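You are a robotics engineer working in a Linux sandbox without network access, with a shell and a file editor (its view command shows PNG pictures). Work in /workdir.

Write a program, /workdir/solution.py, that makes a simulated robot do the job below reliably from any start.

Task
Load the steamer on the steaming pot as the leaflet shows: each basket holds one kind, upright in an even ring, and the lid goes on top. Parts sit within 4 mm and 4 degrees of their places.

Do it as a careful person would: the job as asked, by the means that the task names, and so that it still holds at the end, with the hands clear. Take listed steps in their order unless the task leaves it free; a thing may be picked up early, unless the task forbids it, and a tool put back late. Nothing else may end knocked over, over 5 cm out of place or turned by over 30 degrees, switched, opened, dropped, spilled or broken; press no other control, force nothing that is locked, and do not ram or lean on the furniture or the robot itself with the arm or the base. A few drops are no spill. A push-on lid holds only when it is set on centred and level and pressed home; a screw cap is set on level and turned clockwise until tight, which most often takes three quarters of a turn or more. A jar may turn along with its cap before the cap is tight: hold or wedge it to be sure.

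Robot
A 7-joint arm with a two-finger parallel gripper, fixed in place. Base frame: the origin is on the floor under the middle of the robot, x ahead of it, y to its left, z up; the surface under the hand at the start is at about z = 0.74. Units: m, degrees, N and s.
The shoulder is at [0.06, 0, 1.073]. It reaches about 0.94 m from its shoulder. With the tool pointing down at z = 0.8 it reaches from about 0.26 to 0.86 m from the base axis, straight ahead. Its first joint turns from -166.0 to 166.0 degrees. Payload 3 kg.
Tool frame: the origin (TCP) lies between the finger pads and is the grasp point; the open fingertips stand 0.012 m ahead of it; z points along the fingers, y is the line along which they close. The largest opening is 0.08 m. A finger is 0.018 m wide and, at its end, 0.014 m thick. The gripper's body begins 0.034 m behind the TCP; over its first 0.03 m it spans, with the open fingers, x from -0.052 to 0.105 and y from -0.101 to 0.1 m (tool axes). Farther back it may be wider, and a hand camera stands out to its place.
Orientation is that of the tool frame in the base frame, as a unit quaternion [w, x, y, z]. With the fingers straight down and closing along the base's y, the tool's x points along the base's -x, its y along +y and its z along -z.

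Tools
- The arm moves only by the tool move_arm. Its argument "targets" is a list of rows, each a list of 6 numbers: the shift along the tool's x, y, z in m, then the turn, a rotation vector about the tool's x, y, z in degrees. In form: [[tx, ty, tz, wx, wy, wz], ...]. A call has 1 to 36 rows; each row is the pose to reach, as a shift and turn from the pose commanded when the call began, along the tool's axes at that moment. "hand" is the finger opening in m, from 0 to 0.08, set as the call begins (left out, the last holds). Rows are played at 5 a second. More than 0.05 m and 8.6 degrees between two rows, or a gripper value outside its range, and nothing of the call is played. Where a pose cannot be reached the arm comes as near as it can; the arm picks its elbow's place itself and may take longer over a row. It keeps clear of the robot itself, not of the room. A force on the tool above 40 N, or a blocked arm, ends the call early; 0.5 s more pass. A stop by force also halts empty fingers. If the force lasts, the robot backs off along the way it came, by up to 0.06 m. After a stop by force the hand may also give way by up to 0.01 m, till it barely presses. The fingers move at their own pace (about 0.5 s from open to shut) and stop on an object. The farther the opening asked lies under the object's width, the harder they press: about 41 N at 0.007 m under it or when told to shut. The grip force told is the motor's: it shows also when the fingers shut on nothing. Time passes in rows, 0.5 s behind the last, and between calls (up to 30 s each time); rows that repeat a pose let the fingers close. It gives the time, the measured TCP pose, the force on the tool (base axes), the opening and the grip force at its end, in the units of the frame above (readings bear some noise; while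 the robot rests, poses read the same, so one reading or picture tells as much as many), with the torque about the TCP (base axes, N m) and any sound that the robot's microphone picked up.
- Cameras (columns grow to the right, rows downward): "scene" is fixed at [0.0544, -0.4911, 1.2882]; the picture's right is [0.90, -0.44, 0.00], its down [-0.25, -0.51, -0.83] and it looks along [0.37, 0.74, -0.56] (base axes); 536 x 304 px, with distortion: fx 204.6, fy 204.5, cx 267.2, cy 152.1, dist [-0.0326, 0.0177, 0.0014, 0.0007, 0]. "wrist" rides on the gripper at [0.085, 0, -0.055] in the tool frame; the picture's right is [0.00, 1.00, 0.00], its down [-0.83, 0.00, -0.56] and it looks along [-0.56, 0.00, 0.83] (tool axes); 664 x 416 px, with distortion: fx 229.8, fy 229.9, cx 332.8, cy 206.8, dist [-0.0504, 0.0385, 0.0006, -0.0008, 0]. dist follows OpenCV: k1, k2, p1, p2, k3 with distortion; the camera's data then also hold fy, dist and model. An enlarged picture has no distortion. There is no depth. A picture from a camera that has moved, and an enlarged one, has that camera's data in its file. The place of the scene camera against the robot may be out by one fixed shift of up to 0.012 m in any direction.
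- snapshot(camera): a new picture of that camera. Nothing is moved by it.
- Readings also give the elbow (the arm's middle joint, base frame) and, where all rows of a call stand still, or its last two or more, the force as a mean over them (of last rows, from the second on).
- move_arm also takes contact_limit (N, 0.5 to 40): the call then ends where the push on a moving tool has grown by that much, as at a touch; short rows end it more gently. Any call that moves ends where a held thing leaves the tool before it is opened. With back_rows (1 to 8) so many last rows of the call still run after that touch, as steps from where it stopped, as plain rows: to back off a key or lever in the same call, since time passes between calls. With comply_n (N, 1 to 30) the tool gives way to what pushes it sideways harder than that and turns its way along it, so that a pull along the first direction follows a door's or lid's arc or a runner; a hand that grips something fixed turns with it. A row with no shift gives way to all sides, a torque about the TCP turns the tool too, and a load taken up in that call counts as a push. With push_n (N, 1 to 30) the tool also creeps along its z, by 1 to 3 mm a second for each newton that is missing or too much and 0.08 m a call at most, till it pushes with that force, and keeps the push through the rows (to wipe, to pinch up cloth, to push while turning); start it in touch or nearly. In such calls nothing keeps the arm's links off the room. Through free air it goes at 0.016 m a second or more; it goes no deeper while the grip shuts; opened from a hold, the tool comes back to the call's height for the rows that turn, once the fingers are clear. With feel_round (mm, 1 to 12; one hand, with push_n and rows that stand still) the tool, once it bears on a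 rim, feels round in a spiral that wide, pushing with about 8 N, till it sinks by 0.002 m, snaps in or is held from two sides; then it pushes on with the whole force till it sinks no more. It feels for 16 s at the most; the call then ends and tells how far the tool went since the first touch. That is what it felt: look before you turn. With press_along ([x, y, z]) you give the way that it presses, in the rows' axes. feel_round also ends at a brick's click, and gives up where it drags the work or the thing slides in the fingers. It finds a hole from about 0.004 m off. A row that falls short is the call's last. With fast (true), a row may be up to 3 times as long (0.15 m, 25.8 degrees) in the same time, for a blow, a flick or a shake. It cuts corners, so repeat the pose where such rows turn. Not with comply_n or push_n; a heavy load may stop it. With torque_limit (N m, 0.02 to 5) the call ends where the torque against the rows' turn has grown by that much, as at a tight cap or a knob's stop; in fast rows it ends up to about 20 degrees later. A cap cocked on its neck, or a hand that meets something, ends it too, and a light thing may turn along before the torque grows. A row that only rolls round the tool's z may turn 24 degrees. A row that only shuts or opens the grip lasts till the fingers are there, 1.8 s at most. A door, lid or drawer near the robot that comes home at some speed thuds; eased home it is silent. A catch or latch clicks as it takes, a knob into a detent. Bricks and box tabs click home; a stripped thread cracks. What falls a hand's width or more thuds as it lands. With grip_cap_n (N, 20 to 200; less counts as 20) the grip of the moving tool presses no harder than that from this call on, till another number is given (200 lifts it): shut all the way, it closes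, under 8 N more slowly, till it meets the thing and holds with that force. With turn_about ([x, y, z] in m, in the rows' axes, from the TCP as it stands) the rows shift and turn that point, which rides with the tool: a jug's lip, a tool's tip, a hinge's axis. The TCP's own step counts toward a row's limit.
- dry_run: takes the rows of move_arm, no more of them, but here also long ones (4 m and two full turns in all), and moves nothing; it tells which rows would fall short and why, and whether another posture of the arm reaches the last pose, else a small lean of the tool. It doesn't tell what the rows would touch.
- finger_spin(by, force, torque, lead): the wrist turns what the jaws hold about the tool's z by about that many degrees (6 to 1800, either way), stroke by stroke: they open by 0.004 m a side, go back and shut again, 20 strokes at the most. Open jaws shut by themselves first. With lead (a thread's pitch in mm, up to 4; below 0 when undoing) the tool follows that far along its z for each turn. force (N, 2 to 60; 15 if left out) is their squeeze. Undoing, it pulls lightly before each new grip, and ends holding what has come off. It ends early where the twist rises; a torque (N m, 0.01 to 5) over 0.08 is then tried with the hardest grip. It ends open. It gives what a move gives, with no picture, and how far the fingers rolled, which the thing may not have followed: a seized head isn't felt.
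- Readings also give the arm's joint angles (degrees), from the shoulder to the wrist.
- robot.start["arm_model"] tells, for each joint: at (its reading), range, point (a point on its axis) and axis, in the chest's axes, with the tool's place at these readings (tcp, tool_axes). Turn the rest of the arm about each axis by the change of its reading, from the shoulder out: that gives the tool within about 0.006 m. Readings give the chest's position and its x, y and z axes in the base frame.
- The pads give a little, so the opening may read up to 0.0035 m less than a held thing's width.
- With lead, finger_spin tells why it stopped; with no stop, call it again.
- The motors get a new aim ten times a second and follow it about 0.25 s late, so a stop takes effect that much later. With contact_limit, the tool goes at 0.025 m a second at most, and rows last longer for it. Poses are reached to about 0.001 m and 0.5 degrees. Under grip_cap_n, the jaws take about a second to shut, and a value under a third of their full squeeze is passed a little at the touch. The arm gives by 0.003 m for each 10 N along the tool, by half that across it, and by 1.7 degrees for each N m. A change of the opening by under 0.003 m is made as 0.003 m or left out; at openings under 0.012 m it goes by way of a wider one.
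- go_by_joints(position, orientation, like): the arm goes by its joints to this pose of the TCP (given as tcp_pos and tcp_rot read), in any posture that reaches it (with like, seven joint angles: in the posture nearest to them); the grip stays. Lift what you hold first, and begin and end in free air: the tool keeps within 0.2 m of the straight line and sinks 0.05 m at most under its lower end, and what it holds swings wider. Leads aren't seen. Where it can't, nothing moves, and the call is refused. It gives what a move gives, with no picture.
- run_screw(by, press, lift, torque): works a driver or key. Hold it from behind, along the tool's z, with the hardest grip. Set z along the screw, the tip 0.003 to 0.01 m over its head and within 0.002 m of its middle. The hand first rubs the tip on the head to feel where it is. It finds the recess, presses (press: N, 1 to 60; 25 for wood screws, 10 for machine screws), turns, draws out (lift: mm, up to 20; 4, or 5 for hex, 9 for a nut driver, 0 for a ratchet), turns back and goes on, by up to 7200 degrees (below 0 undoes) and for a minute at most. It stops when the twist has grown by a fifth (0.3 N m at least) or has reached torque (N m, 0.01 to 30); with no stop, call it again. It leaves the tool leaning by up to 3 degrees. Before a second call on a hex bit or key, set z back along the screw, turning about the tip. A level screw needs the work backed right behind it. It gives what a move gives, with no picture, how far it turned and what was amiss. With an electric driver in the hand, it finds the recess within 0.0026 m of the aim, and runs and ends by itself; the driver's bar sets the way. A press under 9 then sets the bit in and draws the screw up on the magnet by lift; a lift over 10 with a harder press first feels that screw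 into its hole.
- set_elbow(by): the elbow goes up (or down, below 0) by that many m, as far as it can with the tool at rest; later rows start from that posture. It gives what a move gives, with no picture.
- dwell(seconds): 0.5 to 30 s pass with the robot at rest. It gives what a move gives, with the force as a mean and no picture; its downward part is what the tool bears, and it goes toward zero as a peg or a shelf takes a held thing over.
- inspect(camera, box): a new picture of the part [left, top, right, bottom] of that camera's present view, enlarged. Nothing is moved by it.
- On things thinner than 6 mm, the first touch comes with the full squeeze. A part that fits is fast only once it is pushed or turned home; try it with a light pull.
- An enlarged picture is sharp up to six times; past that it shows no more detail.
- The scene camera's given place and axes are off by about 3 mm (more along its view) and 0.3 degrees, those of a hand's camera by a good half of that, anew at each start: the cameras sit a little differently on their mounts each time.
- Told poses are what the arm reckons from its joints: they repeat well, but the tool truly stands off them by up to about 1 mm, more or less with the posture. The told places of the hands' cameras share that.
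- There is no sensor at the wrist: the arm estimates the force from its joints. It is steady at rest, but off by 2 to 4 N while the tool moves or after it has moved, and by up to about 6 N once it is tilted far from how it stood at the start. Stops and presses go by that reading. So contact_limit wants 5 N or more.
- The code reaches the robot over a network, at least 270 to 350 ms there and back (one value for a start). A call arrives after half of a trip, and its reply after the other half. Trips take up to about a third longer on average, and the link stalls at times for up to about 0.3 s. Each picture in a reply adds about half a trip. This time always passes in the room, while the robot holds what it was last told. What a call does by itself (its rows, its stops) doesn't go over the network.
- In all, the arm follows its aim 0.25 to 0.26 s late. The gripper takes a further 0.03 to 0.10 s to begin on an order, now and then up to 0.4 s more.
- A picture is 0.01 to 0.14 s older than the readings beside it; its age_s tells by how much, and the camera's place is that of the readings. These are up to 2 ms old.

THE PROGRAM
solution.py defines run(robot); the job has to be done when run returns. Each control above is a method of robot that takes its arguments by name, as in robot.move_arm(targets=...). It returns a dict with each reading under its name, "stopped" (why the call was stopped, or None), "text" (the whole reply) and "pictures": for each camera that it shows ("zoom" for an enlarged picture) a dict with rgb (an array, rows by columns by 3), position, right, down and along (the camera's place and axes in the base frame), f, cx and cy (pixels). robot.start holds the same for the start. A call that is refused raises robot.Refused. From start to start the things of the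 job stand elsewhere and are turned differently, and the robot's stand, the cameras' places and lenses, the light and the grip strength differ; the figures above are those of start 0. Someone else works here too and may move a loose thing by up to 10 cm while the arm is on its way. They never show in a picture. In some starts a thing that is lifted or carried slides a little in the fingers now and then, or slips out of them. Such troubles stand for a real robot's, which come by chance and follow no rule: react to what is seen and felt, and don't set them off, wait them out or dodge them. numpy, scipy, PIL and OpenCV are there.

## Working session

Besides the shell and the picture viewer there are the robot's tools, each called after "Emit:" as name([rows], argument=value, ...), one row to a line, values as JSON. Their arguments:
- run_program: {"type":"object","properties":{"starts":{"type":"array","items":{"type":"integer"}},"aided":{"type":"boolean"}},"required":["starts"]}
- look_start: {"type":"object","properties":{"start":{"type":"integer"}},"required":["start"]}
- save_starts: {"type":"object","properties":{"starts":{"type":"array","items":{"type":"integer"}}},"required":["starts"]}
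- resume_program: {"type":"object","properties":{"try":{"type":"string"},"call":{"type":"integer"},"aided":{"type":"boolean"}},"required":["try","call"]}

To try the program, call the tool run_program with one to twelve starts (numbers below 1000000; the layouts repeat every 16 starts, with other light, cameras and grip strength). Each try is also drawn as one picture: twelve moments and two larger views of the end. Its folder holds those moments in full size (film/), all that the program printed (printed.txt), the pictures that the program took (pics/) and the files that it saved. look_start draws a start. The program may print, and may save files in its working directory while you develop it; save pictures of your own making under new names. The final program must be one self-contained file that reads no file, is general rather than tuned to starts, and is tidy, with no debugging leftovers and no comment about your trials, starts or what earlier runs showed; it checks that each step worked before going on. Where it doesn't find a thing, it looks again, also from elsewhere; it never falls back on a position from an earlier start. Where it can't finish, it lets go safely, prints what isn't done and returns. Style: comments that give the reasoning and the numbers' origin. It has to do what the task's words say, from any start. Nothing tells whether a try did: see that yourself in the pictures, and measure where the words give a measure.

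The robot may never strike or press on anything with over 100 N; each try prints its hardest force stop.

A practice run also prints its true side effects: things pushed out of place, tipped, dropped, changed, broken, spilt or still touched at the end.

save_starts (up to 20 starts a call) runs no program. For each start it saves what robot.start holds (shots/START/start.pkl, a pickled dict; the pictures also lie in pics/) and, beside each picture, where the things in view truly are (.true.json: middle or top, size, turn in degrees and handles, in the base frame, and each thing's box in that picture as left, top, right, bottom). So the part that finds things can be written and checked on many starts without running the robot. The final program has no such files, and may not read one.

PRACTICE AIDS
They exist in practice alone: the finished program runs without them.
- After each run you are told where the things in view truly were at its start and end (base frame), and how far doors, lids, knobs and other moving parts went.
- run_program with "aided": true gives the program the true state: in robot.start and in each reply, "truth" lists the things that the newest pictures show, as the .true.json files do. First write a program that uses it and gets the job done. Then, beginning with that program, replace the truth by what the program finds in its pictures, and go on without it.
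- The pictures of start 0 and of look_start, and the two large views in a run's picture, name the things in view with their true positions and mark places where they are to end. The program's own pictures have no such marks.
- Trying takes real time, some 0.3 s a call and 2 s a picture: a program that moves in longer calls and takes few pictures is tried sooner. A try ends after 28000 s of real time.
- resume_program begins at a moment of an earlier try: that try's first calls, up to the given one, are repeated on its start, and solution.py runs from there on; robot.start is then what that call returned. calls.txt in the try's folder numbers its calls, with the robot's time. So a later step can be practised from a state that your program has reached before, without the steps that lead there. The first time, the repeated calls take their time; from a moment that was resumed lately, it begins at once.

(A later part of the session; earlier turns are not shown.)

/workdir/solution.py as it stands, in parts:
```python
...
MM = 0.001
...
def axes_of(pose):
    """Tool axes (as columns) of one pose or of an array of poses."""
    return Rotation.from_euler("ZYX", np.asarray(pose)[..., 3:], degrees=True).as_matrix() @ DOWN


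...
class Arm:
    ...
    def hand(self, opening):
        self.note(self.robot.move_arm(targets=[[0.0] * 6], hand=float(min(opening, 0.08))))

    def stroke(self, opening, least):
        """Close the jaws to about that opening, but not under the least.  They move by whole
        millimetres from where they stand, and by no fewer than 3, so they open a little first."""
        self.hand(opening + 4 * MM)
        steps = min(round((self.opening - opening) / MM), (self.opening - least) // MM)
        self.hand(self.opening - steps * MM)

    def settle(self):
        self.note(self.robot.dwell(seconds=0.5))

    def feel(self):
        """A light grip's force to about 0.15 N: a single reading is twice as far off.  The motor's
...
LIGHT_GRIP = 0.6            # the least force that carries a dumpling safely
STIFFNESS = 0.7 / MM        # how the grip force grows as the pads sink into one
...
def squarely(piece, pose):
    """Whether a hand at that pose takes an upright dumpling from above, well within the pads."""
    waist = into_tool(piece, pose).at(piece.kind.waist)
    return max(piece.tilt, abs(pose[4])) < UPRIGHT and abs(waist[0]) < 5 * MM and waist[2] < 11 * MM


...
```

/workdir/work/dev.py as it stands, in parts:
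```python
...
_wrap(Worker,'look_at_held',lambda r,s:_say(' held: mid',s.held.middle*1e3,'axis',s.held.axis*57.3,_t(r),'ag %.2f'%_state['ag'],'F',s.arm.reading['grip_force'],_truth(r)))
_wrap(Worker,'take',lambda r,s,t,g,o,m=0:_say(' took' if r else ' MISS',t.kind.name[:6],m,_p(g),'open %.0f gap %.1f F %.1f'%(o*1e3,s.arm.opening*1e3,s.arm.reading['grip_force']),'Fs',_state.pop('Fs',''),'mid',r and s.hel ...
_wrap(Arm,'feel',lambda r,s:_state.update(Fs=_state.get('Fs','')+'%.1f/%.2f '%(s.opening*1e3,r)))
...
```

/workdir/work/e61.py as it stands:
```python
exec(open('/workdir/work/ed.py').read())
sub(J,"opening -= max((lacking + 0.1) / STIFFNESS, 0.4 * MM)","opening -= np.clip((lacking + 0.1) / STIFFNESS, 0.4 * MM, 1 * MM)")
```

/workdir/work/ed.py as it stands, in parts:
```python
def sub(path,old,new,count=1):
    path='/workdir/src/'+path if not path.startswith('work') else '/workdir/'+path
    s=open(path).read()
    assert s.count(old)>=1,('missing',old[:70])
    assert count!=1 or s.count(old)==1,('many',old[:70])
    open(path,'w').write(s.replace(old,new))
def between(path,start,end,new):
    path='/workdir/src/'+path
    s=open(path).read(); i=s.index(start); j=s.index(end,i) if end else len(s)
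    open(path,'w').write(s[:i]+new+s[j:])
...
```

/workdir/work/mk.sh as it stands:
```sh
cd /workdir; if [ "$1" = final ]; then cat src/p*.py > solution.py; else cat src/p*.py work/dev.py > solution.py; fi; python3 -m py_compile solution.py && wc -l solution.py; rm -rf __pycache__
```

```bash
cd /workdir && sed -n 330,760p src/p5_job.py
```

```text
        mount, found, agreed = calibrate(pictures, pot)
        # A view may be out by 2 mm with the arm's posture; a third of its edges then still agree.
        if agreed < CHANCE:
            raise Setback("the pot's rim does not show clearly")
        self.camera.mount = mount
        # The bars' bearing is taken toward the right of one who reads the leaflet.
        right = scene.leaflet.facing - 90
        found.turn = right + wrap(handle_direction(pictures, found) - right, 180)
        scene.stack, scene.height = [found], found.foot[2]

    def unavailable(self, thing, why):
        self.false_alarms.append(thing.foot)
        return Unavailable(f"the {thing.kind.name} {why}")

    def two_views(self, thing):
        """Enlarged pictures of a thing from two sides."""
        small = thing.kind in DUMPLINGS
        # (distance, pitch, degrees under the picture's middle), the best first.  A dumpling's
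        # outline tells most from the side; a basket has to be seen down to its floor.
        # The last ones, with the hand leaning away from the base, are for things at full reach.
        views = (((0.175, 0, 10), (0.175, 20, 10), (0.23, 0, 0), (0.23, 25, 5), (0.3, 20, 0),
                  (0.22, -15, 5), (0.2, 30, -20), (0.28, -20, 0)) if small else
                 ((0.25, 20, -6), (0.25, 5, 0), (0.32, 20, -6), (0.3, -10, 0), (0.28, 35, -20)))
        target = thing.middle if small else thing.at(thing.kind.rims[0][1])
        points = hand_points(self.arm.opening)

        def trouble(pose):
            if not self.arm_fits(pose) or self.room(pose, points) < 0.02:
                return np.inf
            return 6 * (1 - self.scene.share_seen(self.camera.eye(pose), thing)) if small else 0.0

        pictures = []
        for _ in range(2):
            options = []
            for rank, (distance, pitch, lower) in enumerate(views):
                for yaw in yaws_at(target, self.arm.pose[3], 15):
                    pose = self.camera.pose_to_see(target, distance, yaw, pitch, lower)
                    # Lines of sight 55 (35) degrees apart fix the depth as well as the rest.
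                    narrow = sum(max((55 if small else 35) - angle_between(
                        unit(self.camera.eye(pose) - target), unit(other.origin - target)), 0)
                        for other in pictures)
                    options.append((0.4 * rank + self.turning(yaw) + narrow / 12, pose))
            best = self.cheapest(options, trouble)
            if not best:
                raise self.unavailable(thing, "cannot be seen from close by")
            self.travel(best[0])
            pictures.append(self.camera.zoom(thing, 0.025))
        return pictures

    def fit_lying(self, pictures, piece):
        """Take a dumpling's pose from the pictures, if they bear it out; gives how well they do."""
        found, agreed = find_dumpling(self.scene.singled_out(pictures, piece), piece,
                                      self.scene.ground_under)
        if agreed > CREDIBLE:
            piece.foot, piece.axis = found.foot, found.axis
        return agreed

    def measure(self, thing):
        """Measure a thing from close by; gives the pictures."""
        pictures = self.two_views(thing)
        if thing.kind in DUMPLINGS:
            agreed = self.fit_lying(pictures, thing)
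        else:
            on_table = thing.foot[2] < self.scene.height + 0.01
            found, agreed = (find_round(pictures, thing, leeway(35, 35, 3), 1) if on_table
                             else find_round(pictures, thing, leeway(12, 12, 8), 7))
            if agreed > CREDIBLE:
                rim = thing.kind.rims[0][1]
                thing.axis = found.axis if found.tilt > LEVEL else UP
                thing.foot = found.at(rim) - rim * thing.axis
        if agreed <= CREDIBLE:
            raise self.unavailable(thing, "is not where it was")
        return pictures

    def confirm(self, thing):
        """A last look on the way in: someone may have moved the thing since it was measured."""
        if thing.kind not in DUMPLINGS:
            picture = self.camera.zoom(thing)
            if self.held:
                picture = picture.without([out_of_tool(self.held, picture.pose).hull(3 * MM)])
            found, agreed = find_round([picture], thing, leeway(4, 4, 2), 1)
        elif self.scene.share_seen(self.camera.eye(self.arm.pose), thing) > 0.6:
            found, agreed = fit_dumpling(self.scene.singled_out([self.camera.zoom(thing)], thing),
                                         thing, near(thing, leeway(1, 1, 0.5), 2))
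        else:
            return
        if agreed < CREDIBLE or apart(found.middle, thing.middle) > 4 * MM:
            raise Setback(f"the {thing.kind.name} is not where it was")

    def look_at_held(self):
        """See where the part now lies in the hand.  One picture tells little along its line of
        sight, so the part is taken to lie as it was gripped unless the picture says otherwise."""
        pictures = [self.camera.zoom(out_of_tool(self.held, self.arm.pose))]
        pose, axes = self.arm.pose, axes_of(self.arm.pose)
        guess = out_of_tool(self.held, pose)
        if guess.kind is BASKET:
            # Closing on the curved wall swivels a basket about the grip; its slats show how far.
            swivel = wrap(slat_direction(pictures, guess)[0] - guess.turn, 180)
            guess = out_of_tool(self.held, pose + [0, 0, 0, swivel, 0, 0])
        if guess.kind in DUMPLINGS:
            pictures = self.scene.singled_out(pictures, guess)
            found, agreed = fit_dumpling(pictures, guess,
                                         near(guess, leeway(0.1, 0.1, 0.3, axes), 1))
        else:
            found, agreed = find_round(pictures, guess, leeway(1.5, 1, 4, axes), 2.5)
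        if agreed < 0.7:
            slid = leeway(3, 1, 14, axes)
            if guess.kind in DUMPLINGS:
                other, better = fit_dumpling(pictures, centred(pictures, guess, slid),
                                             near(guess, slid / 4, 1))
            else:
                other, better = find_round(pictures, guess, slid, 10)
            if better > agreed + 0.15:
                found, agreed = other, better
        if agreed < CREDIBLE:
            raise Setback(f"the {guess.kind.name} does not show in the hand")
        if found.kind is BASKET:
            found.turn = slat_direction(pictures, found)[0]
        self.held = into_tool(found, pose)
        return found

    # -- gripping ------------------------------------------------------------------------------

    def pinch(self, piece, misses):
        """Close the jaws on a dumpling by feel; gives whether the grip carries.

        Food keeps a dent from 7 N on, and the jaws press with 20 N once they are held back by
        1 mm.  So each stroke ends only a little deeper than the last, till the grip just carries.
        """
        arm, kind = self.arm, piece.kind
        width = piece.width(axes_of(arm.pose)[:, 1])
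        # Each miss on this dumpling takes a little off the margins of its dent and of the grip.
        least = max(width - 7 * MM, kind.narrowest - 0.1 * MM * misses)
        enough = LIGHT_GRIP - 0.04 * misses
        # While the jaws may go deeper, a poor hold or a kind that has slipped before gets more.
        doubts = self.slips[kind] + 2 * (not squarely(piece, arm.pose))
        wanted, opening = enough * min(1 + doubts / 4, 2), width - 0.7 * MM
        while opening > least + 0.4 * MM:
            arm.stroke(opening, least)
            lacking = wanted - arm.feel()
            if lacking < 0:
                return True
            opening -= np.clip((lacking + 0.1) / STIFFNESS, 0.4 * MM, 1 * MM)
        for _ in range(5):      # the jaws come to rest a little differently each time
            arm.stroke(least + 0.4 * MM, least)
            if arm.feel() > enough:
                return True
        return False

    def clamp(self):
        """Shut the jaws on a basket or the lid; gives whether it is between them."""
        self.arm.hand(0.0)
        self.arm.settle()
        return self.arm.squeeze > LIGHT_GRIP

    def take(self, thing, grip, opening, misses=0):
        """Come in along the fingers, looking again on the way, close on the thing and lift it.
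        Gives whether the fingers got hold of it; if not, they leave open."""
        arm = self.arm
        arm.hand(opening)
        self.travel(backed(grip, APPROACH))
        self.confirm(thing)
        self.move(grip, step=0.01, contact_limit=10)
        self.confirm(thing)
        if self.pinch(thing, misses) if thing.kind in DUMPLINGS else self.clamp():
            self.held, self.source = into_tool(thing, arm.pose), arm.pose
            if thing.kind in DUMPLINGS:     # closing centres it between the pads
                self.held.foot[1] -= self.held.middle[1]
            self.scene.remove(thing)
        else:
            arm.hand(opening)
        self.move(backed(arm.pose, APPROACH), step=0.015)
        return self.held is not None

    def let_go(self, pose, opening):
        """Lower the hand to a pose, open it and leave.  Gives the part as it was left."""
        self.move(backed(pose, 0.012), step=0.01, contact_limit=10)
        # A touch in the last stretch is the part meeting what it is to stand on.
        self.arm.follow([pose], step=0.004, contact_limit=8)
        thing, self.held = out_of_tool(self.held, self.arm.pose), None
        self.arm.hand(opening)
        self.move(backed(self.arm.pose, APPROACH), step=0.015)
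        return thing


# ---------------------------------------------------------------------------------------------
# The job
# ---------------------------------------------------------------------------------------------

# With its fingers at the table, the hand can pitch from -25 (camera down) to 45 degrees, and a
# few millimetres higher up to 55.
PITCHES = np.arange(-25, 56, 5.0)
WALL_GRIP = (75.7 * MM, 41 * MM)    # middle of a basket's wall, 15 mm under its rim
KNOB_GRIP = 49 * MM                 # the fingertips stay 3 mm over the lid's dome
# Of the 4 mm and 4 degrees allowed, 1.5 are kept for the error of measuring.  A tighter limit
# would do harm: gripping a basket anew swivels it, and it drags those under it along.
SEAT_SLACK, TURN_SLACK = 2.5 * MM, 2.5
RING_SLACK = 2.3 * MM               # half of the basket's own error comes on top


def misplacement(piece, places):
    """How far a dumpling is from each place.  A degree of tilt counts as a mm, and heights are
    measured to 3 mm."""
    off = piece.foot - places
    return (np.linalg.norm(off[:, :2], axis=1) + np.maximum(np.abs(off[:, 2]) - 3 * MM, 0)
            + piece.tilt * MM)


def awkwardness(piece):
    """What speaks against letting a dumpling, given in tool axes, go at each of PITCHES.  Within
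    its tipping angle it rights itself; beyond that it is best laid on its side."""
    kind = piece.kind
    upward = axes_of(PITCHES[:, None] * [0, 0, 0, 0, 1, 0])[:, 2]
    tilts = np.degrees(np.arccos(np.clip(upward @ piece.axis, -1, 1)))
    return np.abs(PITCHES) / 40 + np.where(tilts < kind.tipping, 7 * (tilts / kind.tipping) ** 2,
                                           15 + np.abs(tilts - kind.lying) / 12)


class Job(Worker):
    """The leaflet's steps."""

    # -- dumplings -----------------------------------------------------------------------------

    def plan_grip(self, piece, pitches=PITCHES, missed=()):
        """The best (pose, opening) at which to take a dumpling so that it can be stood upright,
        well away from the yaws at which the fingers have missed it."""
        options = []
        for yaw, pitch in itertools.product(yaws_at(piece.foot, bearing(piece.axis), 10), pitches):
            pose = make_pose(piece.grip_point, yaw, pitch)
            side = axes_of(pose)[:, 1]
            # Pads that do not meet it square hold it poorly; that serves only to get it clear.
            skew = abs(side @ piece.axis)
            cost = self.turning(yaw) + 4 * skew + 10 * (skew >= SQUARE) + abs(pitch) / 40
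            cost += sum(4 * (heading(yaw) @ heading(other)) ** 4 for other in missed)
            if piece.tilt < UPRIGHT:
                cost += abs(pitch) / 12 + 1.5 * (abs(pitch) > 10)
            else:
                cost += awkwardness(into_tool(piece, pose)).min()
            # The pads reach 12 mm past the TCP; the waist best lies about halfway there.
            options += [(cost + 0.4 * i + 0.8 * j, backed(pose, back), piece.width(side) + spare)
                        for i, back in enumerate(mm(5, 7, 9)) for j, spare in enumerate(mm(14, 6))]
        return self.cheapest(options, lambda pose, opening: self.tightness(
            pose, hand_points(opening), piece, least=0.0 if piece in self.scene.loaded else 3 * MM))

    def plan_tight_grip(self, piece):
        """A (pose, opening) that draws out a dumpling which is hemmed in or barely in reach.  The
        hand may lean any way, take it with the corners of the pads (9 mm to the side, 12 mm ahead),
        and open so wide that one finger sweeps it in from beside the middle."""
        def grip(choice):
            pose, hold = make_pose(piece.grip_point, *choice[:3]), choice[3:] * MM
            axes = axes_of(pose)
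            opening = round(piece.width(axes[:, 1]) + 2 * abs(hold[1]) + 6 * MM, 3)
            return shifted(pose, -axes @ hold), opening

        def drawback(choice):
            """In mm of room: 6 are enough, and a poorer hold is worth a fraction of one."""
            pose, opening = grip(choice)
            room = min(self.room(way_in(pose), hand_points(opening), piece), 6 * MM,
                       WRIST_REACH[1] + 3 * MM - stretch(pose), 0.083 - opening)
            if room < 0 or not self.arm_fits(pose):
                room = min(room, 0) - 10 * MM
            return (np.linalg.norm((choice[3:] - [0, 0, 6]) * [0.2, 0.04, 0.2])
                    + 4 * abs(axes_of(pose)[:, 1] @ piece.axis) - room / MM)

        options = []
        yaws = azimuth(piece.foot) + np.linspace(*YAW_RANGE, 5)
        for sector in zip(yaws, yaws[1:]):
            bounds = [sector, (-35, 60), (-20, 20), (-11, 11), (-20, 20), (3, 15)]
            best = differential_evolution(drawback, bounds, maxiter=50, popsize=8, seed=0,
                                          polish=False)
            options.append((best.fun, *grip(best.x)))
        return self.cheapest(options, lambda pose, opening: self.tightness(
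            pose, hand_points(opening), piece, least=1.5 * MM))

    def take_dumpling(self, piece):
        """Take a dumpling.  One that gives way to the pads without bearing on them has lost width
        in that direction only, so it is tried from another side."""
        missed = []
        while len(missed) < 5:
            pictures = self.measure(piece)
            if piece in self.scene.loose:
                self.scene.note_neighbours(piece, pictures)
            plan = self.plan_grip(piece, missed=missed) or self.plan_tight_grip(piece)
            if not plan:
                raise self.unavailable(piece, "leaves the hand no room")
            if self.take(piece, *plan, len(missed)):
                return
            missed.append(plan[0][3])
        raise self.unavailable(piece, "gives the fingers no hold")

    def release_pose(self, spot, yaw, pitch, drop):
        """The pose that holds the dumpling's middle over a spot, its lowest point that far up."""
        piece = out_of_tool(self.held, make_pose(np.zeros(3), yaw, pitch))
        return make_pose(spot + drop * UP - [*piece.middle[:2], piece.lowest], yaw, pitch)

    def set_aside(self):
        """Put the held dumpling on a free spot, as nearly upright as the hand can turn it."""
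        opening = self.arm.opening + 16 * MM
        points, costs, options = hand_points(opening), awkwardness(self.held), []
        best_pitches = np.argsort(costs)[:7]
        for spot, against in self.scene.free_spots(self.arm.pose[:3]):
            for yaw, k in itertools.product(yaws_at(spot, azimuth(spot), 30), best_pitches):
                pose = self.release_pose(spot, yaw, PITCHES[k], 0.0)
                options += [(costs[k] + against + self.turning(yaw) + drop / (4 * MM),
                             shifted(pose, drop * UP), spot) for drop in mm(1.5, 4, 7, 10)]

        def trouble(pose, spot):
            piece, cost = out_of_tool(self.held, pose), self.tightness(pose, points)
            if piece.tilt < piece.kind.tipping or cost == np.inf:
                return cost
            # To stand it up from there, the hand will have to lean right over toward its top.
            return cost + min([10] + [
                self.tightness(make_pose(spot + 0.02 * UP, yaw, pitch), points)
                for turn, pitch in ((180, -25), (0, 45))
                for yaw in yaws_at(spot, bearing(piece.axis) + turn)])

        plan = self.cheapest(options, trouble)
        if not plan:
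            raise Setback(f"there is no free spot for a {self.held.kind.name}")
        self.travel(backed(plan[0], APPROACH))
        piece = self.let_go(plan[0], opening)
        self.scene.loose.append(piece)
        return piece

    def set_in_basket(self, place):
        """Stand the held dumpling on its place, with the fingers along the ring."""
        kind = self.held.kind
        opening = 2 * kind.radius + 4 * MM
        pitch = min(PITCHES, key=lambda pitch: out_of_tool(self.held, make_pose(UP, 0, pitch)).tilt)
        outward = bearing(place - self.scene.stack[-1].foot)
        options = [(self.turning(yaw), self.release_pose(place, yaw, pitch, 1 * MM))
                   for yaw in yaws_at(place, outward, 10)]
        points = hand_points(opening)
        plan = self.cheapest(options, partial(self.tightness, points=points, least=0.0,
                                              plenty=6 * MM))
        if not plan:
            return False
        self.travel(backed(plan[0], APPROACH))
        self.confirm(self.scene.stack[-1])
        if self.look_at_held().tilt > UPRIGHT:
            return False
        pose = self.release_pose(place, *plan[0][3:5], 1 * MM)
        self.scene.loaded.append(self.let_go(pose, opening))
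        return True

    def bring(self, piece, place):
        """Bring a dumpling to its place; one that cannot be gripped from above, upright, is first
        stood on a free spot and gripped anew."""
        for _ in range(5):
            self.take_dumpling(piece)
            if squarely(piece, self.source) and self.set_in_basket(place):
                return
            piece = self.set_aside()
        raise Setback(f"a {piece.kind.name} will not stand up")

    def candidates(self, kind, count=None):
        """The likeliest loose parts of a kind, no more of them than there can be."""
        return self.likeliest(thing for thing in self.scene.loose if thing.kind is kind)[:count]

    def supply(self, kind):
        """The dumplings of a kind on the table, then any that fell into a spare basket."""
        yield from self.candidates(kind)
        for basket in self.candidates(BASKET, len(LAYERS) + 1 - len(self.scene.stack)):
            fallen = dumplings_in(basket, kind, self.measure(basket))
            self.scene.loose += fallen
            yield from fallen

    def fetch(self, kind, place):
        """Bring the first dumpling of a kind that the hand can get at to a place."""
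        for piece in self.supply(kind):
            with contextlib.suppress(Unavailable):
                return self.bring(piece, place)
        raise Setback(f"no {kind.name} is to be had")

    def clear_round_pot(self):
        """Move away the dumplings that the hand could not get at beside the growing steamer."""
        scene, built = self.scene, self.scene.stack
        pot = built[0]
        for baskets, (kind, count) in list(enumerate(LAYERS, 1))[len(built) - 1:]:
            for piece in self.candidates(kind, count):
                scene.stack = [pot] + [Thing(BASKET, pot.at(POT.height + i * BASKET.height), UP)
                                       for i in range(baskets)]
                hemmed = apart(piece.foot, pot.foot) < 0.15 or (
                    apart(piece.foot, pot.foot) < 0.32 and not self.plan_grip(piece, [0.0]))
                scene.stack = built
                if hemmed:
                    self.take_dumpling(piece)
                    self.set_aside()

    def look_into_basket(self, kind, count):
        """Measure the top basket's dumplings; gives its places, and how far each is from each."""
        scene, pot, basket = self.scene, self.scene.stack[0], self.scene.stack[-1]
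        pictures = self.measure(basket)
        # Laid halfway between the basket's pose and the pot's, the ring is true to both.  They
        # differ by no more than the foot ring's play of 2 mm, unless the pot has been nudged.
        middle = basket.at(BASKET_FLOOR) + np.clip((pot.foot - basket.foot) / 2, -MM, MM) * (1 - UP)
        places = middle + RING_RADIUS * heading(
            (basket.turn + pot.turn) / 2 + (np.arange(count) + 0.5) * 360 / count)
        scene.loaded = dumplings_in(basket, kind, pictures)
        doubtful = [piece for piece in scene.loaded if self.fit_lying(pictures, piece) < 0.5
                    or misplacement(piece, places).min() > RING_SLACK]
        for piece in doubtful:
            if self.fit_lying(self.two_views(piece), piece) <= CREDIBLE:
                scene.remove(piece)
        errors = [misplacement(piece, places) for piece in scene.loaded]
        return places, np.reshape(errors, (-1, count))

    def fill(self, kind, count):
        """Load the top basket, looking after each dumpling whether all stand on their places."""
        scene, corrections = self.scene, 0
        for _ in range(count + 6):
            places, errors = self.look_into_basket(kind, count)
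            pairs = sorted(zip(*linear_sum_assignment(errors)), key=lambda pair: -errors[pair])
            # A ring that keeps needing help is given a little more slack.
            if pairs and errors[pairs[0]] > RING_SLACK * (1 if corrections < 2 else 1.3):
                corrections += 1
                self.bring(scene.loaded[pairs[0][0]], places[pairs[0][1]])
            elif len(pairs) == count:
                return
            else:
                self.fetch(kind, places[min(set(range(count)) - {place for _, place in pairs})])
        raise Setback(f"the ring of {kind.name}s is not even")

    # -- baskets and lid -----------------------------------------------------------------------

    def seat(self, kind):
        """Where the next part belongs: on the pot's axis, as far as the part under it lets it."""
        pot, top = self.scene.stack[0], self.scene.stack[-1]
        foot = top.at(top.kind.height - FOOT_DEPTH)
        foot[:2] += np.clip(pot.foot[:2] - foot[:2], -0.8 * MM, 0.8 * MM)
        return Thing(kind, foot, UP, pot.turn)
```

```bash
cd /workdir && sed -n 760,1100p src/p5_job.py
```

```text
        return Thing(kind, foot, UP, pot.turn)

    def seating_pose(self, part, pose, seat, turn):
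        """The pose of the tool after the motion that turns the part by that much about the
        vertical, levels it and puts it on its seat."""
        rotation = (Rotation.from_rotvec(turn * UP, degrees=True)
                    * Rotation.from_rotvec(np.cross(part.axis, UP))).as_matrix()
        return pose_from(seat.foot + rotation @ (pose[:3] - part.foot), rotation @ axes_of(pose),
                         pose[3] + turn)

    def move_onto(self, part, seat):
        """Carry a basket by its wall, or the lid by its knob, and set it on its seat."""
        basket = part.kind is BASKET
        opening = 0.03 if basket else 0.05
        points, options = hand_points(opening), []
        lean = Rotation.from_rotvec(np.cross(UP, part.axis)).as_matrix()
        # A basket's slats suit at every half turn; the lid has no turn of its own.
        turn, period = (seat.turn - part.turn, 180) if basket else (0.0, 30)
        for yaw, side in itertools.product(yaws_at(part.foot, 0, 10), (-1, 1) if basket else (0,)):
            axes = lean @ axes_of(make_pose(UP, yaw))
            grip = pose_from(part.at(WALL_GRIP[1] if basket else KNOB_GRIP)
                             + side * WALL_GRIP[0] * axes[:, 1], axes, yaw)
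            for end in yaws_at(seat.foot, yaw + turn, period):
                options.append((self.turning(yaw) + abs(end - yaw) / 200, grip,
                                self.seating_pose(part, grip, seat, end - yaw)))
        plan = self.cheapest(options, lambda *poses: sum(
            self.tightness(pose, points, part, plenty=0.025) for pose in poses))
        if not plan:
            raise Setback(f"the hand has no room at the {part.kind.name}")
        if not self.take(part, plan[0], opening):
            raise Setback(f"the fingers missed the {part.kind.name}")
        hover = backed(plan[1], HOVER)
        # With the part held 2 cm aside, the camera sees past it to the rim that it is to sit on.
        self.travel(shifted(hover, -0.02 * axes_of(hover)[:, 0]))
        self.confirm(self.scene.stack[-1])
        self.move(hover)
        part = self.look_at_held()
        turn = wrap(seat.turn - part.turn, 180) if basket else 0.0
        pose = self.seating_pose(part, self.arm.pose, seat, turn)
        self.move(shifted(pose, 0.02 * UP))
        part = self.let_go(pose, opening)
        self.scene.loose.append(part)
        return part

    def add_to_stack(self, kind):
        """Set the next basket or the lid on the steamer, again if need be, till it sits true."""
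        scene = self.scene
        seat = self.seat(kind)
        left = len(LAYERS) + 1 - len(scene.stack) if kind is BASKET else 1
        spare = self.candidates(kind, left)
        # If one is missing from the table, it was left on the steamer when something went wrong.
        if len(spare) < left:
            spare = [self.seek(seat.moved(FOOT_DEPTH / 2 * UP), leeway(70, 70, 6), 5)]
            scene.loose += spare
        else:
            self.clear_round_pot()
        part = min(spare, key=lambda thing: apart(thing.foot, seat.foot))
        for _ in range(5):
            pictures = self.measure(part)
            if kind is BASKET:
                part.turn = slat_direction(pictures, part)[0]
            skew = wrap(part.turn - seat.turn, 180) if kind is BASKET else 0.0
            if (apart(part.foot, seat.foot) < SEAT_SLACK and abs(skew) < TURN_SLACK
                    and abs(part.foot[2] - seat.foot[2]) < 2.5 * MM and part.tilt < LEVEL):
                part.turn = seat.turn + skew
                scene.remove(part)
                scene.stack.append(part)
                scene.loaded = []
                return
            part = self.move_onto(part, seat)
        raise Setback(f"the {kind.name} will not sit true")

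    # -- the whole -----------------------------------------------------------------------------

    def free_hand(self):
        """Draw back and put down what the hand holds: on a free spot, or else where it was."""
        arm = self.arm
        arm.follow([within_reach(backed(arm.pose, HOVER))], step=0.015)
        small = self.held and self.held.kind in DUMPLINGS
        if small:
            with contextlib.suppress(Setback):
                self.set_aside()
        if self.held:
            self.travel(backed(self.source, APPROACH))
            self.let_go(self.source, arm.opening + (8 if small else 25) * MM)

    def steps(self):
        for number, (kind, count) in enumerate(LAYERS, 1):
            yield f"basket {number}", partial(self.add_to_stack, BASKET)
            yield f"the ring of {count} {kind.name}s", partial(self.fill, kind, count)
        yield "the lid", partial(self.add_to_stack, LID)


def run(robot):
    job = Job(robot)
    steps = list(job.steps())
    setbacks, surveyed = 0, False
    while steps and setbacks < 16:
        try:
            if not surveyed:
                if setbacks:
                    job.free_hand()
                job.survey()
                surveyed = True
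            steps[0][1]()
            steps.pop(0)
        except (Setback, robot.Refused) as why:
            print(f"At {steps[0][0]}: {why}; looking again.")
            setbacks, surveyed = setbacks + 1, False
    if steps:
        with contextlib.suppress(Setback, robot.Refused):
            job.free_hand()
        print("Not done: " + ", ".join(name for name, _ in steps) + ".")
    else:
        print("The steamer is loaded.")
```

```bash
cd /workdir && cat > work/an57.py <<'E'
import glob,sys,numpy as np,collections
D=collections.defaultdict(list)
for r in sys.argv[1:]:
  for f in sorted(glob.glob('runs/%s_*/log.txt'%r)):
    cur=None
    for l in open(f):
        if l.startswith('#'):
            cur=l.split()[1]; continue
        p=l.split()
        g,asked=float(p[1]),float(p[2]); aim=g-round(g-asked)
        G=[float(x) for x in p[4:-1:2]]; F=[float(x) for x in p[5:-1:2]]
        D[cur].append((aim,asked,G[-1],np.median(F),max(F),G[0]))
for c,R in sorted(D.items()):
    R=np.array(R); aim,asked,G,F,mx,G0=R.T
    print(c,len(R),'latch',((G<aim-.7)&(F>1.2)).sum(),'peak',(mx>4.5).sum(),'flip up',(G>aim+.7).sum(),'F>=.55',(F>=.55).mean().round(2),'F mean',F.mean().round(2),'G-aim',np.percentile(G-aim,[1,10,50,90,99]).round(2))
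    for lo in np.arange(27.6,29.8,.3):
        m=(aim>=lo)&(aim<lo+.3)
        if m.sum(): print('    aim %.1f n %d F %.2f  >=.55: %.2f latch %d'%(lo,m.sum(),F[m].mean(),(F[m]>=.55).mean(),((G<aim-.7)&(F>1.2))[m].sum()))
E
python3 work/an57.py 057; grep -A19 '^# a' runs/057_start101/log.txt | head -22
```

```text
a 288 latch 0 peak 0 flip up 0 F>=.55 0.78 F mean 0.84 G-aim [-0.   0.   0.2  0.4  0.5]
    aim 28.5 n 59 F 1.13  >=.55: 1.00 latch 0
    aim 28.8 n 56 F 0.93  >=.55: 0.88 latch 0
    aim 29.1 n 91 F 0.78  >=.55: 0.73 latch 0
    aim 29.4 n 82 F 0.65  >=.55: 0.62 latch 0
b 259 latch 46 peak 1 flip up 34 F>=.55 0.71 F mean 1.09 G-aim [-1.3 -1.2  0.2  0.9  1.6]
    aim 28.5 n 57 F 1.83  >=.55: 0.95 latch 15
    aim 28.8 n 37 F 1.14  >=.55: 0.86 latch 7
    aim 29.1 n 97 F 0.88  >=.55: 0.60 latch 19
    aim 29.4 n 68 F 0.73  >=.55: 0.57 latch 5
c 136 latch 13 peak 1 flip up 12 F>=.55 0.96 F mean 1.58 G-aim [-1.07 -0.65  0.3   0.6   0.9 ]
    aim 27.6 n 25 F 1.97  >=.55: 1.00 latch 1
    aim 27.9 n 30 F 1.53  >=.55: 0.87 latch 2
    aim 28.2 n 64 F 1.56  >=.55: 0.98 latch 10
    aim 28.5 n 17 F 1.19  >=.55: 1.00 latch 0
# a 1 [759. 170. 739.] yaw 95
33.10 33.3 29.60 1.5 29.6 1.0 29.6 0.0 29.6 0.4 0
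33.10 33.5 29.80 1.1 29.6 0.1 29.6 0.0 29.6 0.7 0
33.10 33.7 29.00 1.2 28.7 1.7 28.7 1.2 28.7 0.9 0
33.10 32.8 29.10 1.6 29.1 0.9 29.1 1.0 29.1 0.9 0
33.10 33.0 29.30 1.5 29.1 0.2 29.1 0.7 29.1 0.8 0
33.10 33.2 29.50 1.1 29.2 0.5 29.2 0.3 29.2 0.1 0
33.10 33.3 29.60 1.5 29.4 0.7 29.6 0.3 29.4 0.4 0
33.10 33.5 29.80 1.1 29.6 0.4 29.6 0.2 29.6 0.6 0
33.10 33.7 29.00 1.2 28.7 0.6 28.7 0.6 28.7 0.9 0
33.10 32.8 29.10 1.6 29.1 0.6 29.1 1.3 29.1 0.8 0
33.10 33.0 29.30 1.5 29.1 0.2 29.1 0.5 29.1 0.8 0
33.10 33.2 29.50 1.6 29.2 0.9 29.2 0.5 29.2 1.4 0
33.10 33.3 29.60 1.5 29.4 0.2 29.4 0.5 29.4 0.8 0
33.10 33.3 29.60 1.1 29.6 0.9 29.6 0.8 29.6 0.7 0
33.10 33.5 29.80 1.5 29.6 0.6 29.6 0.7 29.6 0.3 0
33.10 33.7 29.00 1.4 28.7 0.9 28.7 1.7 28.7 0.4 0
33.10 32.8 29.10 1.5 29.1 0.8 29.1 1.1 29.1 0.8 0
33.10 33.0 29.30 1.6 29.2 1.0 29.2 0.3 29.2 1.2 0
```

```bash
cd /workdir && diff <(cat work/src_048/p*.py) <(cat src/p*.py)
```

```text
82a83
>     narrowest: float = 0.0  # the jaws stay this far apart on it, whatever they feel
90c91,92
< # dumpling, whose wall is straight, so high up that the pads take its frill as well.
---
> # dumpling, whose wall is straight, so high up that the pads take its frill as well.  That wall
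> # gives way easily, and a dent of a tenth of its width spoils it: the jaws stay 0.6 mm short of it.
102c104
<               waist=18 * MM, tipping=32, lying=90)
---
>               waist=18 * MM, tipping=32, lying=90, narrowest=28.5 * MM)
472a475,481
>     def stroke(self, opening, least):
>         """Close the jaws to about that opening, but not under the least.  They move by whole
>         millimetres from where they stand, and by no fewer than 3, so they open a little first."""
>         self.hand(opening + 4 * MM)
>         steps = min(round((self.opening - opening) / MM), (self.opening - least) // MM)
>         self.hand(self.opening - steps * MM)
> 
1771,1795c1780,1781
<     def close_on(self, thing):
<         """Shut the jaws on a basket or the lid, but close them on a dumpling by feel."""
<         arm, kind = self.arm, thing.kind
<         opening = arm.opening
<         if kind in DUMPLINGS:
<             # Food keeps a dent from 7 N on, and the jaws press with 20 N once they are held back
<             # by 1 mm.  So each stroke ends only a little deeper than the last, till the grip just
<             # carries.  A poor hold, or a kind that has slipped before, gets up to twice as much.
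<             doubts = self.slips[kind] + 2 * (not squarely(thing, arm.pose))
<             needed = LIGHT_GRIP * min(1 + doubts / 4, 2)
<             width, depth = thing.width(axes_of(arm.pose)[:, 1]), 0.7 * MM
<             while depth < 7 * MM:
<                 arm.hand(width - depth + 4 * MM)        # the jaws make no stroke under 3 mm
<                 arm.hand(width - depth)
<                 lacking = needed - arm.feel()
<                 if lacking < 0:
<                     return
<                 depth += max((lacking + 0.1) / STIFFNESS, 0.4 * MM)
<         else:
<             arm.hand(0.0)
<             arm.settle()
<             if arm.squeeze > LIGHT_GRIP:
<                 return
<         arm.hand(opening)
<         raise Setback(f"the fingers missed the {kind.name}")
---
>     def pinch(self, piece, misses):
>         """Close the jaws on a dumpling by feel; gives whether the grip carries.
1797,1798c1783,1814
<     def take(self, thing, grip, opening):
<         """Come in along the fingers, looking again on the way, close on the thing and lift it."""
---
>         Food keeps a dent from 7 N on, and the jaws press with 20 N once they are held back by
>         1 mm.  So each stroke ends only a little deeper than the last, till the grip just carries.
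>         """
>         arm, kind = self.arm, piece.kind
>         width = piece.width(axes_of(arm.pose)[:, 1])
>         # Each miss on this dumpling takes a little off the margins of its dent and of the grip.
>         least = max(width - 7 * MM, kind.narrowest - 0.1 * MM * misses)
>         enough = LIGHT_GRIP - 0.04 * misses
>         # While the jaws may go deeper, a poor hold or a kind that has slipped before gets more.
>         doubts = self.slips[kind] + 2 * (not squarely(piece, arm.pose))
>         wanted, opening = enough * min(1 + doubts / 4, 2), width - 0.7 * MM
>         while opening > least + 0.4 * MM:
>             arm.stroke(opening, least)
>             lacking = wanted - arm.feel()
>             if lacking < 0:
>                 return True
>             opening -= np.clip((lacking + 0.1) / STIFFNESS, 0.4 * MM, 1 * MM)
>         for _ in range(5):      # the jaws come to rest a little differently each time
>             arm.stroke(least + 0.4 * MM, least)
>             if arm.feel() > enough:
>                 return True
>         return False
> 
>     def clamp(self):
>         """Shut the jaws on a basket or the lid; gives whether it is between them."""
>         self.arm.hand(0.0)
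>         self.arm.settle()
>         return self.arm.squeeze > LIGHT_GRIP
> 
>     def take(self, thing, grip, opening, misses=0):
>         """Come in along the fingers, looking again on the way, close on the thing and lift it.
>         Gives whether the fingers got hold of it; if not, they leave open."""
1805,1809c1821,1827
<         self.close_on(thing)
<         self.held, self.source = into_tool(thing, arm.pose), arm.pose
<         if thing.kind in DUMPLINGS:     # closing centres it between the pads
<             self.held.foot[1] -= self.held.middle[1]
<         self.scene.remove(thing)
---
>         if self.pinch(thing, misses) if thing.kind in DUMPLINGS else self.clamp():
>             self.held, self.source = into_tool(thing, arm.pose), arm.pose
>             if thing.kind in DUMPLINGS:     # closing centres it between the pads
>                 self.held.foot[1] -= self.held.middle[1]
>             self.scene.remove(thing)
>         else:
>             arm.hand(opening)
1810a1829
>         return self.held is not None
1861,1862c1880,1882
<     def plan_grip(self, piece, pitches=PITCHES):
<         """The best (pose, opening) at which to take a dumpling so that it can be stood upright."""
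---
>     def plan_grip(self, piece, pitches=PITCHES, missed=()):
>         """The best (pose, opening) at which to take a dumpling so that it can be stood upright,
>         well away from the yaws at which the fingers have missed it."""
1869a1890
>             cost += sum(4 * (heading(yaw) @ heading(other)) ** 4 for other in missed)
1911,1917c1932,1945
<         pictures = self.measure(piece)
<         if piece in self.scene.loose:
<             self.scene.note_neighbours(piece, pictures)
<         plan = self.plan_grip(piece) or self.plan_tight_grip(piece)
<         if not plan:
<             raise self.unavailable(piece, "leaves the hand no room")
<         self.take(piece, *plan)
---
>         """Take a dumpling.  One that gives way to the pads without bearing on them has lost width
>         in that direction only, so it is tried from another side."""
>         missed = []
>         while len(missed) < 5:
>             pictures = self.measure(piece)
>             if piece in self.scene.loose:
>                 self.scene.note_neighbours(piece, pictures)
>             plan = self.plan_grip(piece, missed=missed) or self.plan_tight_grip(piece)
>             if not plan:
>                 raise self.unavailable(piece, "leaves the hand no room")
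>             if self.take(piece, *plan, len(missed)):
>                 return
>             missed.append(plan[0][3])
>         raise self.unavailable(piece, "gives the fingers no hold")
2088c2116,2117
<         self.take(part, plan[0], opening)
---
>         if not self.take(part, plan[0], opening):
>             raise Setback(f"the fingers missed the {part.kind.name}")
```

```bash
cd /workdir && cp -r src work/src_055 && cp work/src_048/p*.py src/ && cat > work/e62.py <<'E'
exec(open('work/ed.py').read())
sub(A,'''    def settle(self):
''','''    def stroke(self, opening):
        """Close the jaws gently to within half a millimetre of that opening.

        They move by whole millimetres from where they stand, and by no fewer than 3, so they open
        a little first.  Food holds them up to 0.5 mm short, and if they end that far from what was
        asked they press on with 20 N: so the order lies 0.3 mm short of their whole millimetre.
        """
        self.hand(opening + 4 * MM)
        self.hand(self.opening - round(self.opening - opening, 3) + 0.3 * MM)

    def settle(self):
''')
between(J,'''            # Food keeps a dent from 7 N on, and''','''        else:
            arm.hand(0.0)''','''            # Food keeps a dent from 7 N on, so the jaws go deeper only till the grip just carries.
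            # A poor hold, or a kind that has slipped before, gets up to twice as much.
            doubts = self.slips[kind] + 2 * (not squarely(thing, arm.pose))
            needed = LIGHT_GRIP * min(1 + doubts / 4, 2)
            width = thing.width(axes_of(arm.pose)[:, 1])
            depth = 2 * MM      # the pads bear from 0.7 mm on, and carry 1.3 mm deeper
            while depth < 7 * MM:
                arm.stroke(width - depth)
                lacking = needed - arm.feel()
                if lacking < 0:
                    return
                depth += np.clip((lacking + 0.1) / STIFFNESS, 0.4 * MM, 1 * MM)
''')
E
cat work/ed.py; python3 work/e62.py; diff <(cat work/src_048/p*.py) <(cat src/p*.py)
sed -i "s/^_wrap(Worker,'take',lambda r,s,t,g,o,m=0:_say(' took' if r else ' MISS',t.kind.name\[:6\],m,/_wrap(Worker,'take',lambda r,s,t,g,o:_say(' took',t.kind.name[:6],/; s/'mid',r and s.held.middle\*1e3/'mid',s.held.middle*1e3/" work/dev.py; grep -n "'take'" work/dev.py; sh work/mk.sh; python3 -c "import ast;ast.parse(open('solution.py').read())"
```

```text
def sub(path,old,new,count=1):
    path='/workdir/src/'+path if not path.startswith('work') else '/workdir/'+path
    s=open(path).read()
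    assert s.count(old)>=1,('missing',old[:70])
    assert count!=1 or s.count(old)==1,('many',old[:70])
    open(path,'w').write(s.replace(old,new))
def between(path,start,end,new):
    path='/workdir/src/'+path
    s=open(path).read(); i=s.index(start); j=s.index(end,i) if end else len(s)
    open(path,'w').write(s[:i]+new+s[j:])
H,A,S,C,J='p1_head.py','p2_arm.py','p3_see.py','p4_scene.py','p5_job.py'
472a473,482
>     def stroke(self, opening):
>         """Close the jaws gently to within half a millimetre of that opening.
> 
>         They move by whole millimetres from where they stand, and by no fewer than 3, so they open
>         a little first.  Food holds them up to 0.5 mm short, and if they end that far from what was
>         asked they press on with 20 N: so the order lies 0.3 mm short of their whole millimetre.
>         """
>         self.hand(opening + 4 * MM)
>         self.hand(self.opening - round(self.opening - opening, 3) + 0.3 * MM)
> 
1776,1778c1786,1787
<             # Food keeps a dent from 7 N on, and the jaws press with 20 N once they are held back
<             # by 1 mm.  So each stroke ends only a little deeper than the last, till the grip just
<             # carries.  A poor hold, or a kind that has slipped before, gets up to twice as much.
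---
>             # Food keeps a dent from 7 N on, so the jaws go deeper only till the grip just carries.
>             # A poor hold, or a kind that has slipped before, gets up to twice as much.
1781c1790,1791
<             width, depth = thing.width(axes_of(arm.pose)[:, 1]), 0.7 * MM
---
>             width = thing.width(axes_of(arm.pose)[:, 1])
>             depth = 2 * MM      # the pads bear from 0.7 mm on, and carry 1.3 mm deeper
1783,1784c1793
<                 arm.hand(width - depth + 4 * MM)        # the jaws make no stroke under 3 mm
<                 arm.hand(width - depth)
---
>                 arm.stroke(width - depth)
1788c1797
<                 depth += max((lacking + 0.1) / STIFFNESS, 0.4 * MM)
---
>                 depth += np.clip((lacking + 0.1) / STIFFNESS, 0.4 * MM, 1 * MM)
27:_wrap(Worker,'take',lambda r,s,t,g,o:_say(' took',t.kind.name[:6],_p(g),'open %.0f gap %.1f F %.1f'%(o*1e3,s.arm.opening*1e3,s.arm.reading['grip_force']),'Fs',_state.pop('Fs',''),'mid',s.held.middle*1e3,'J',s.arm.reading['joint angles']))
2248 solution.py
```

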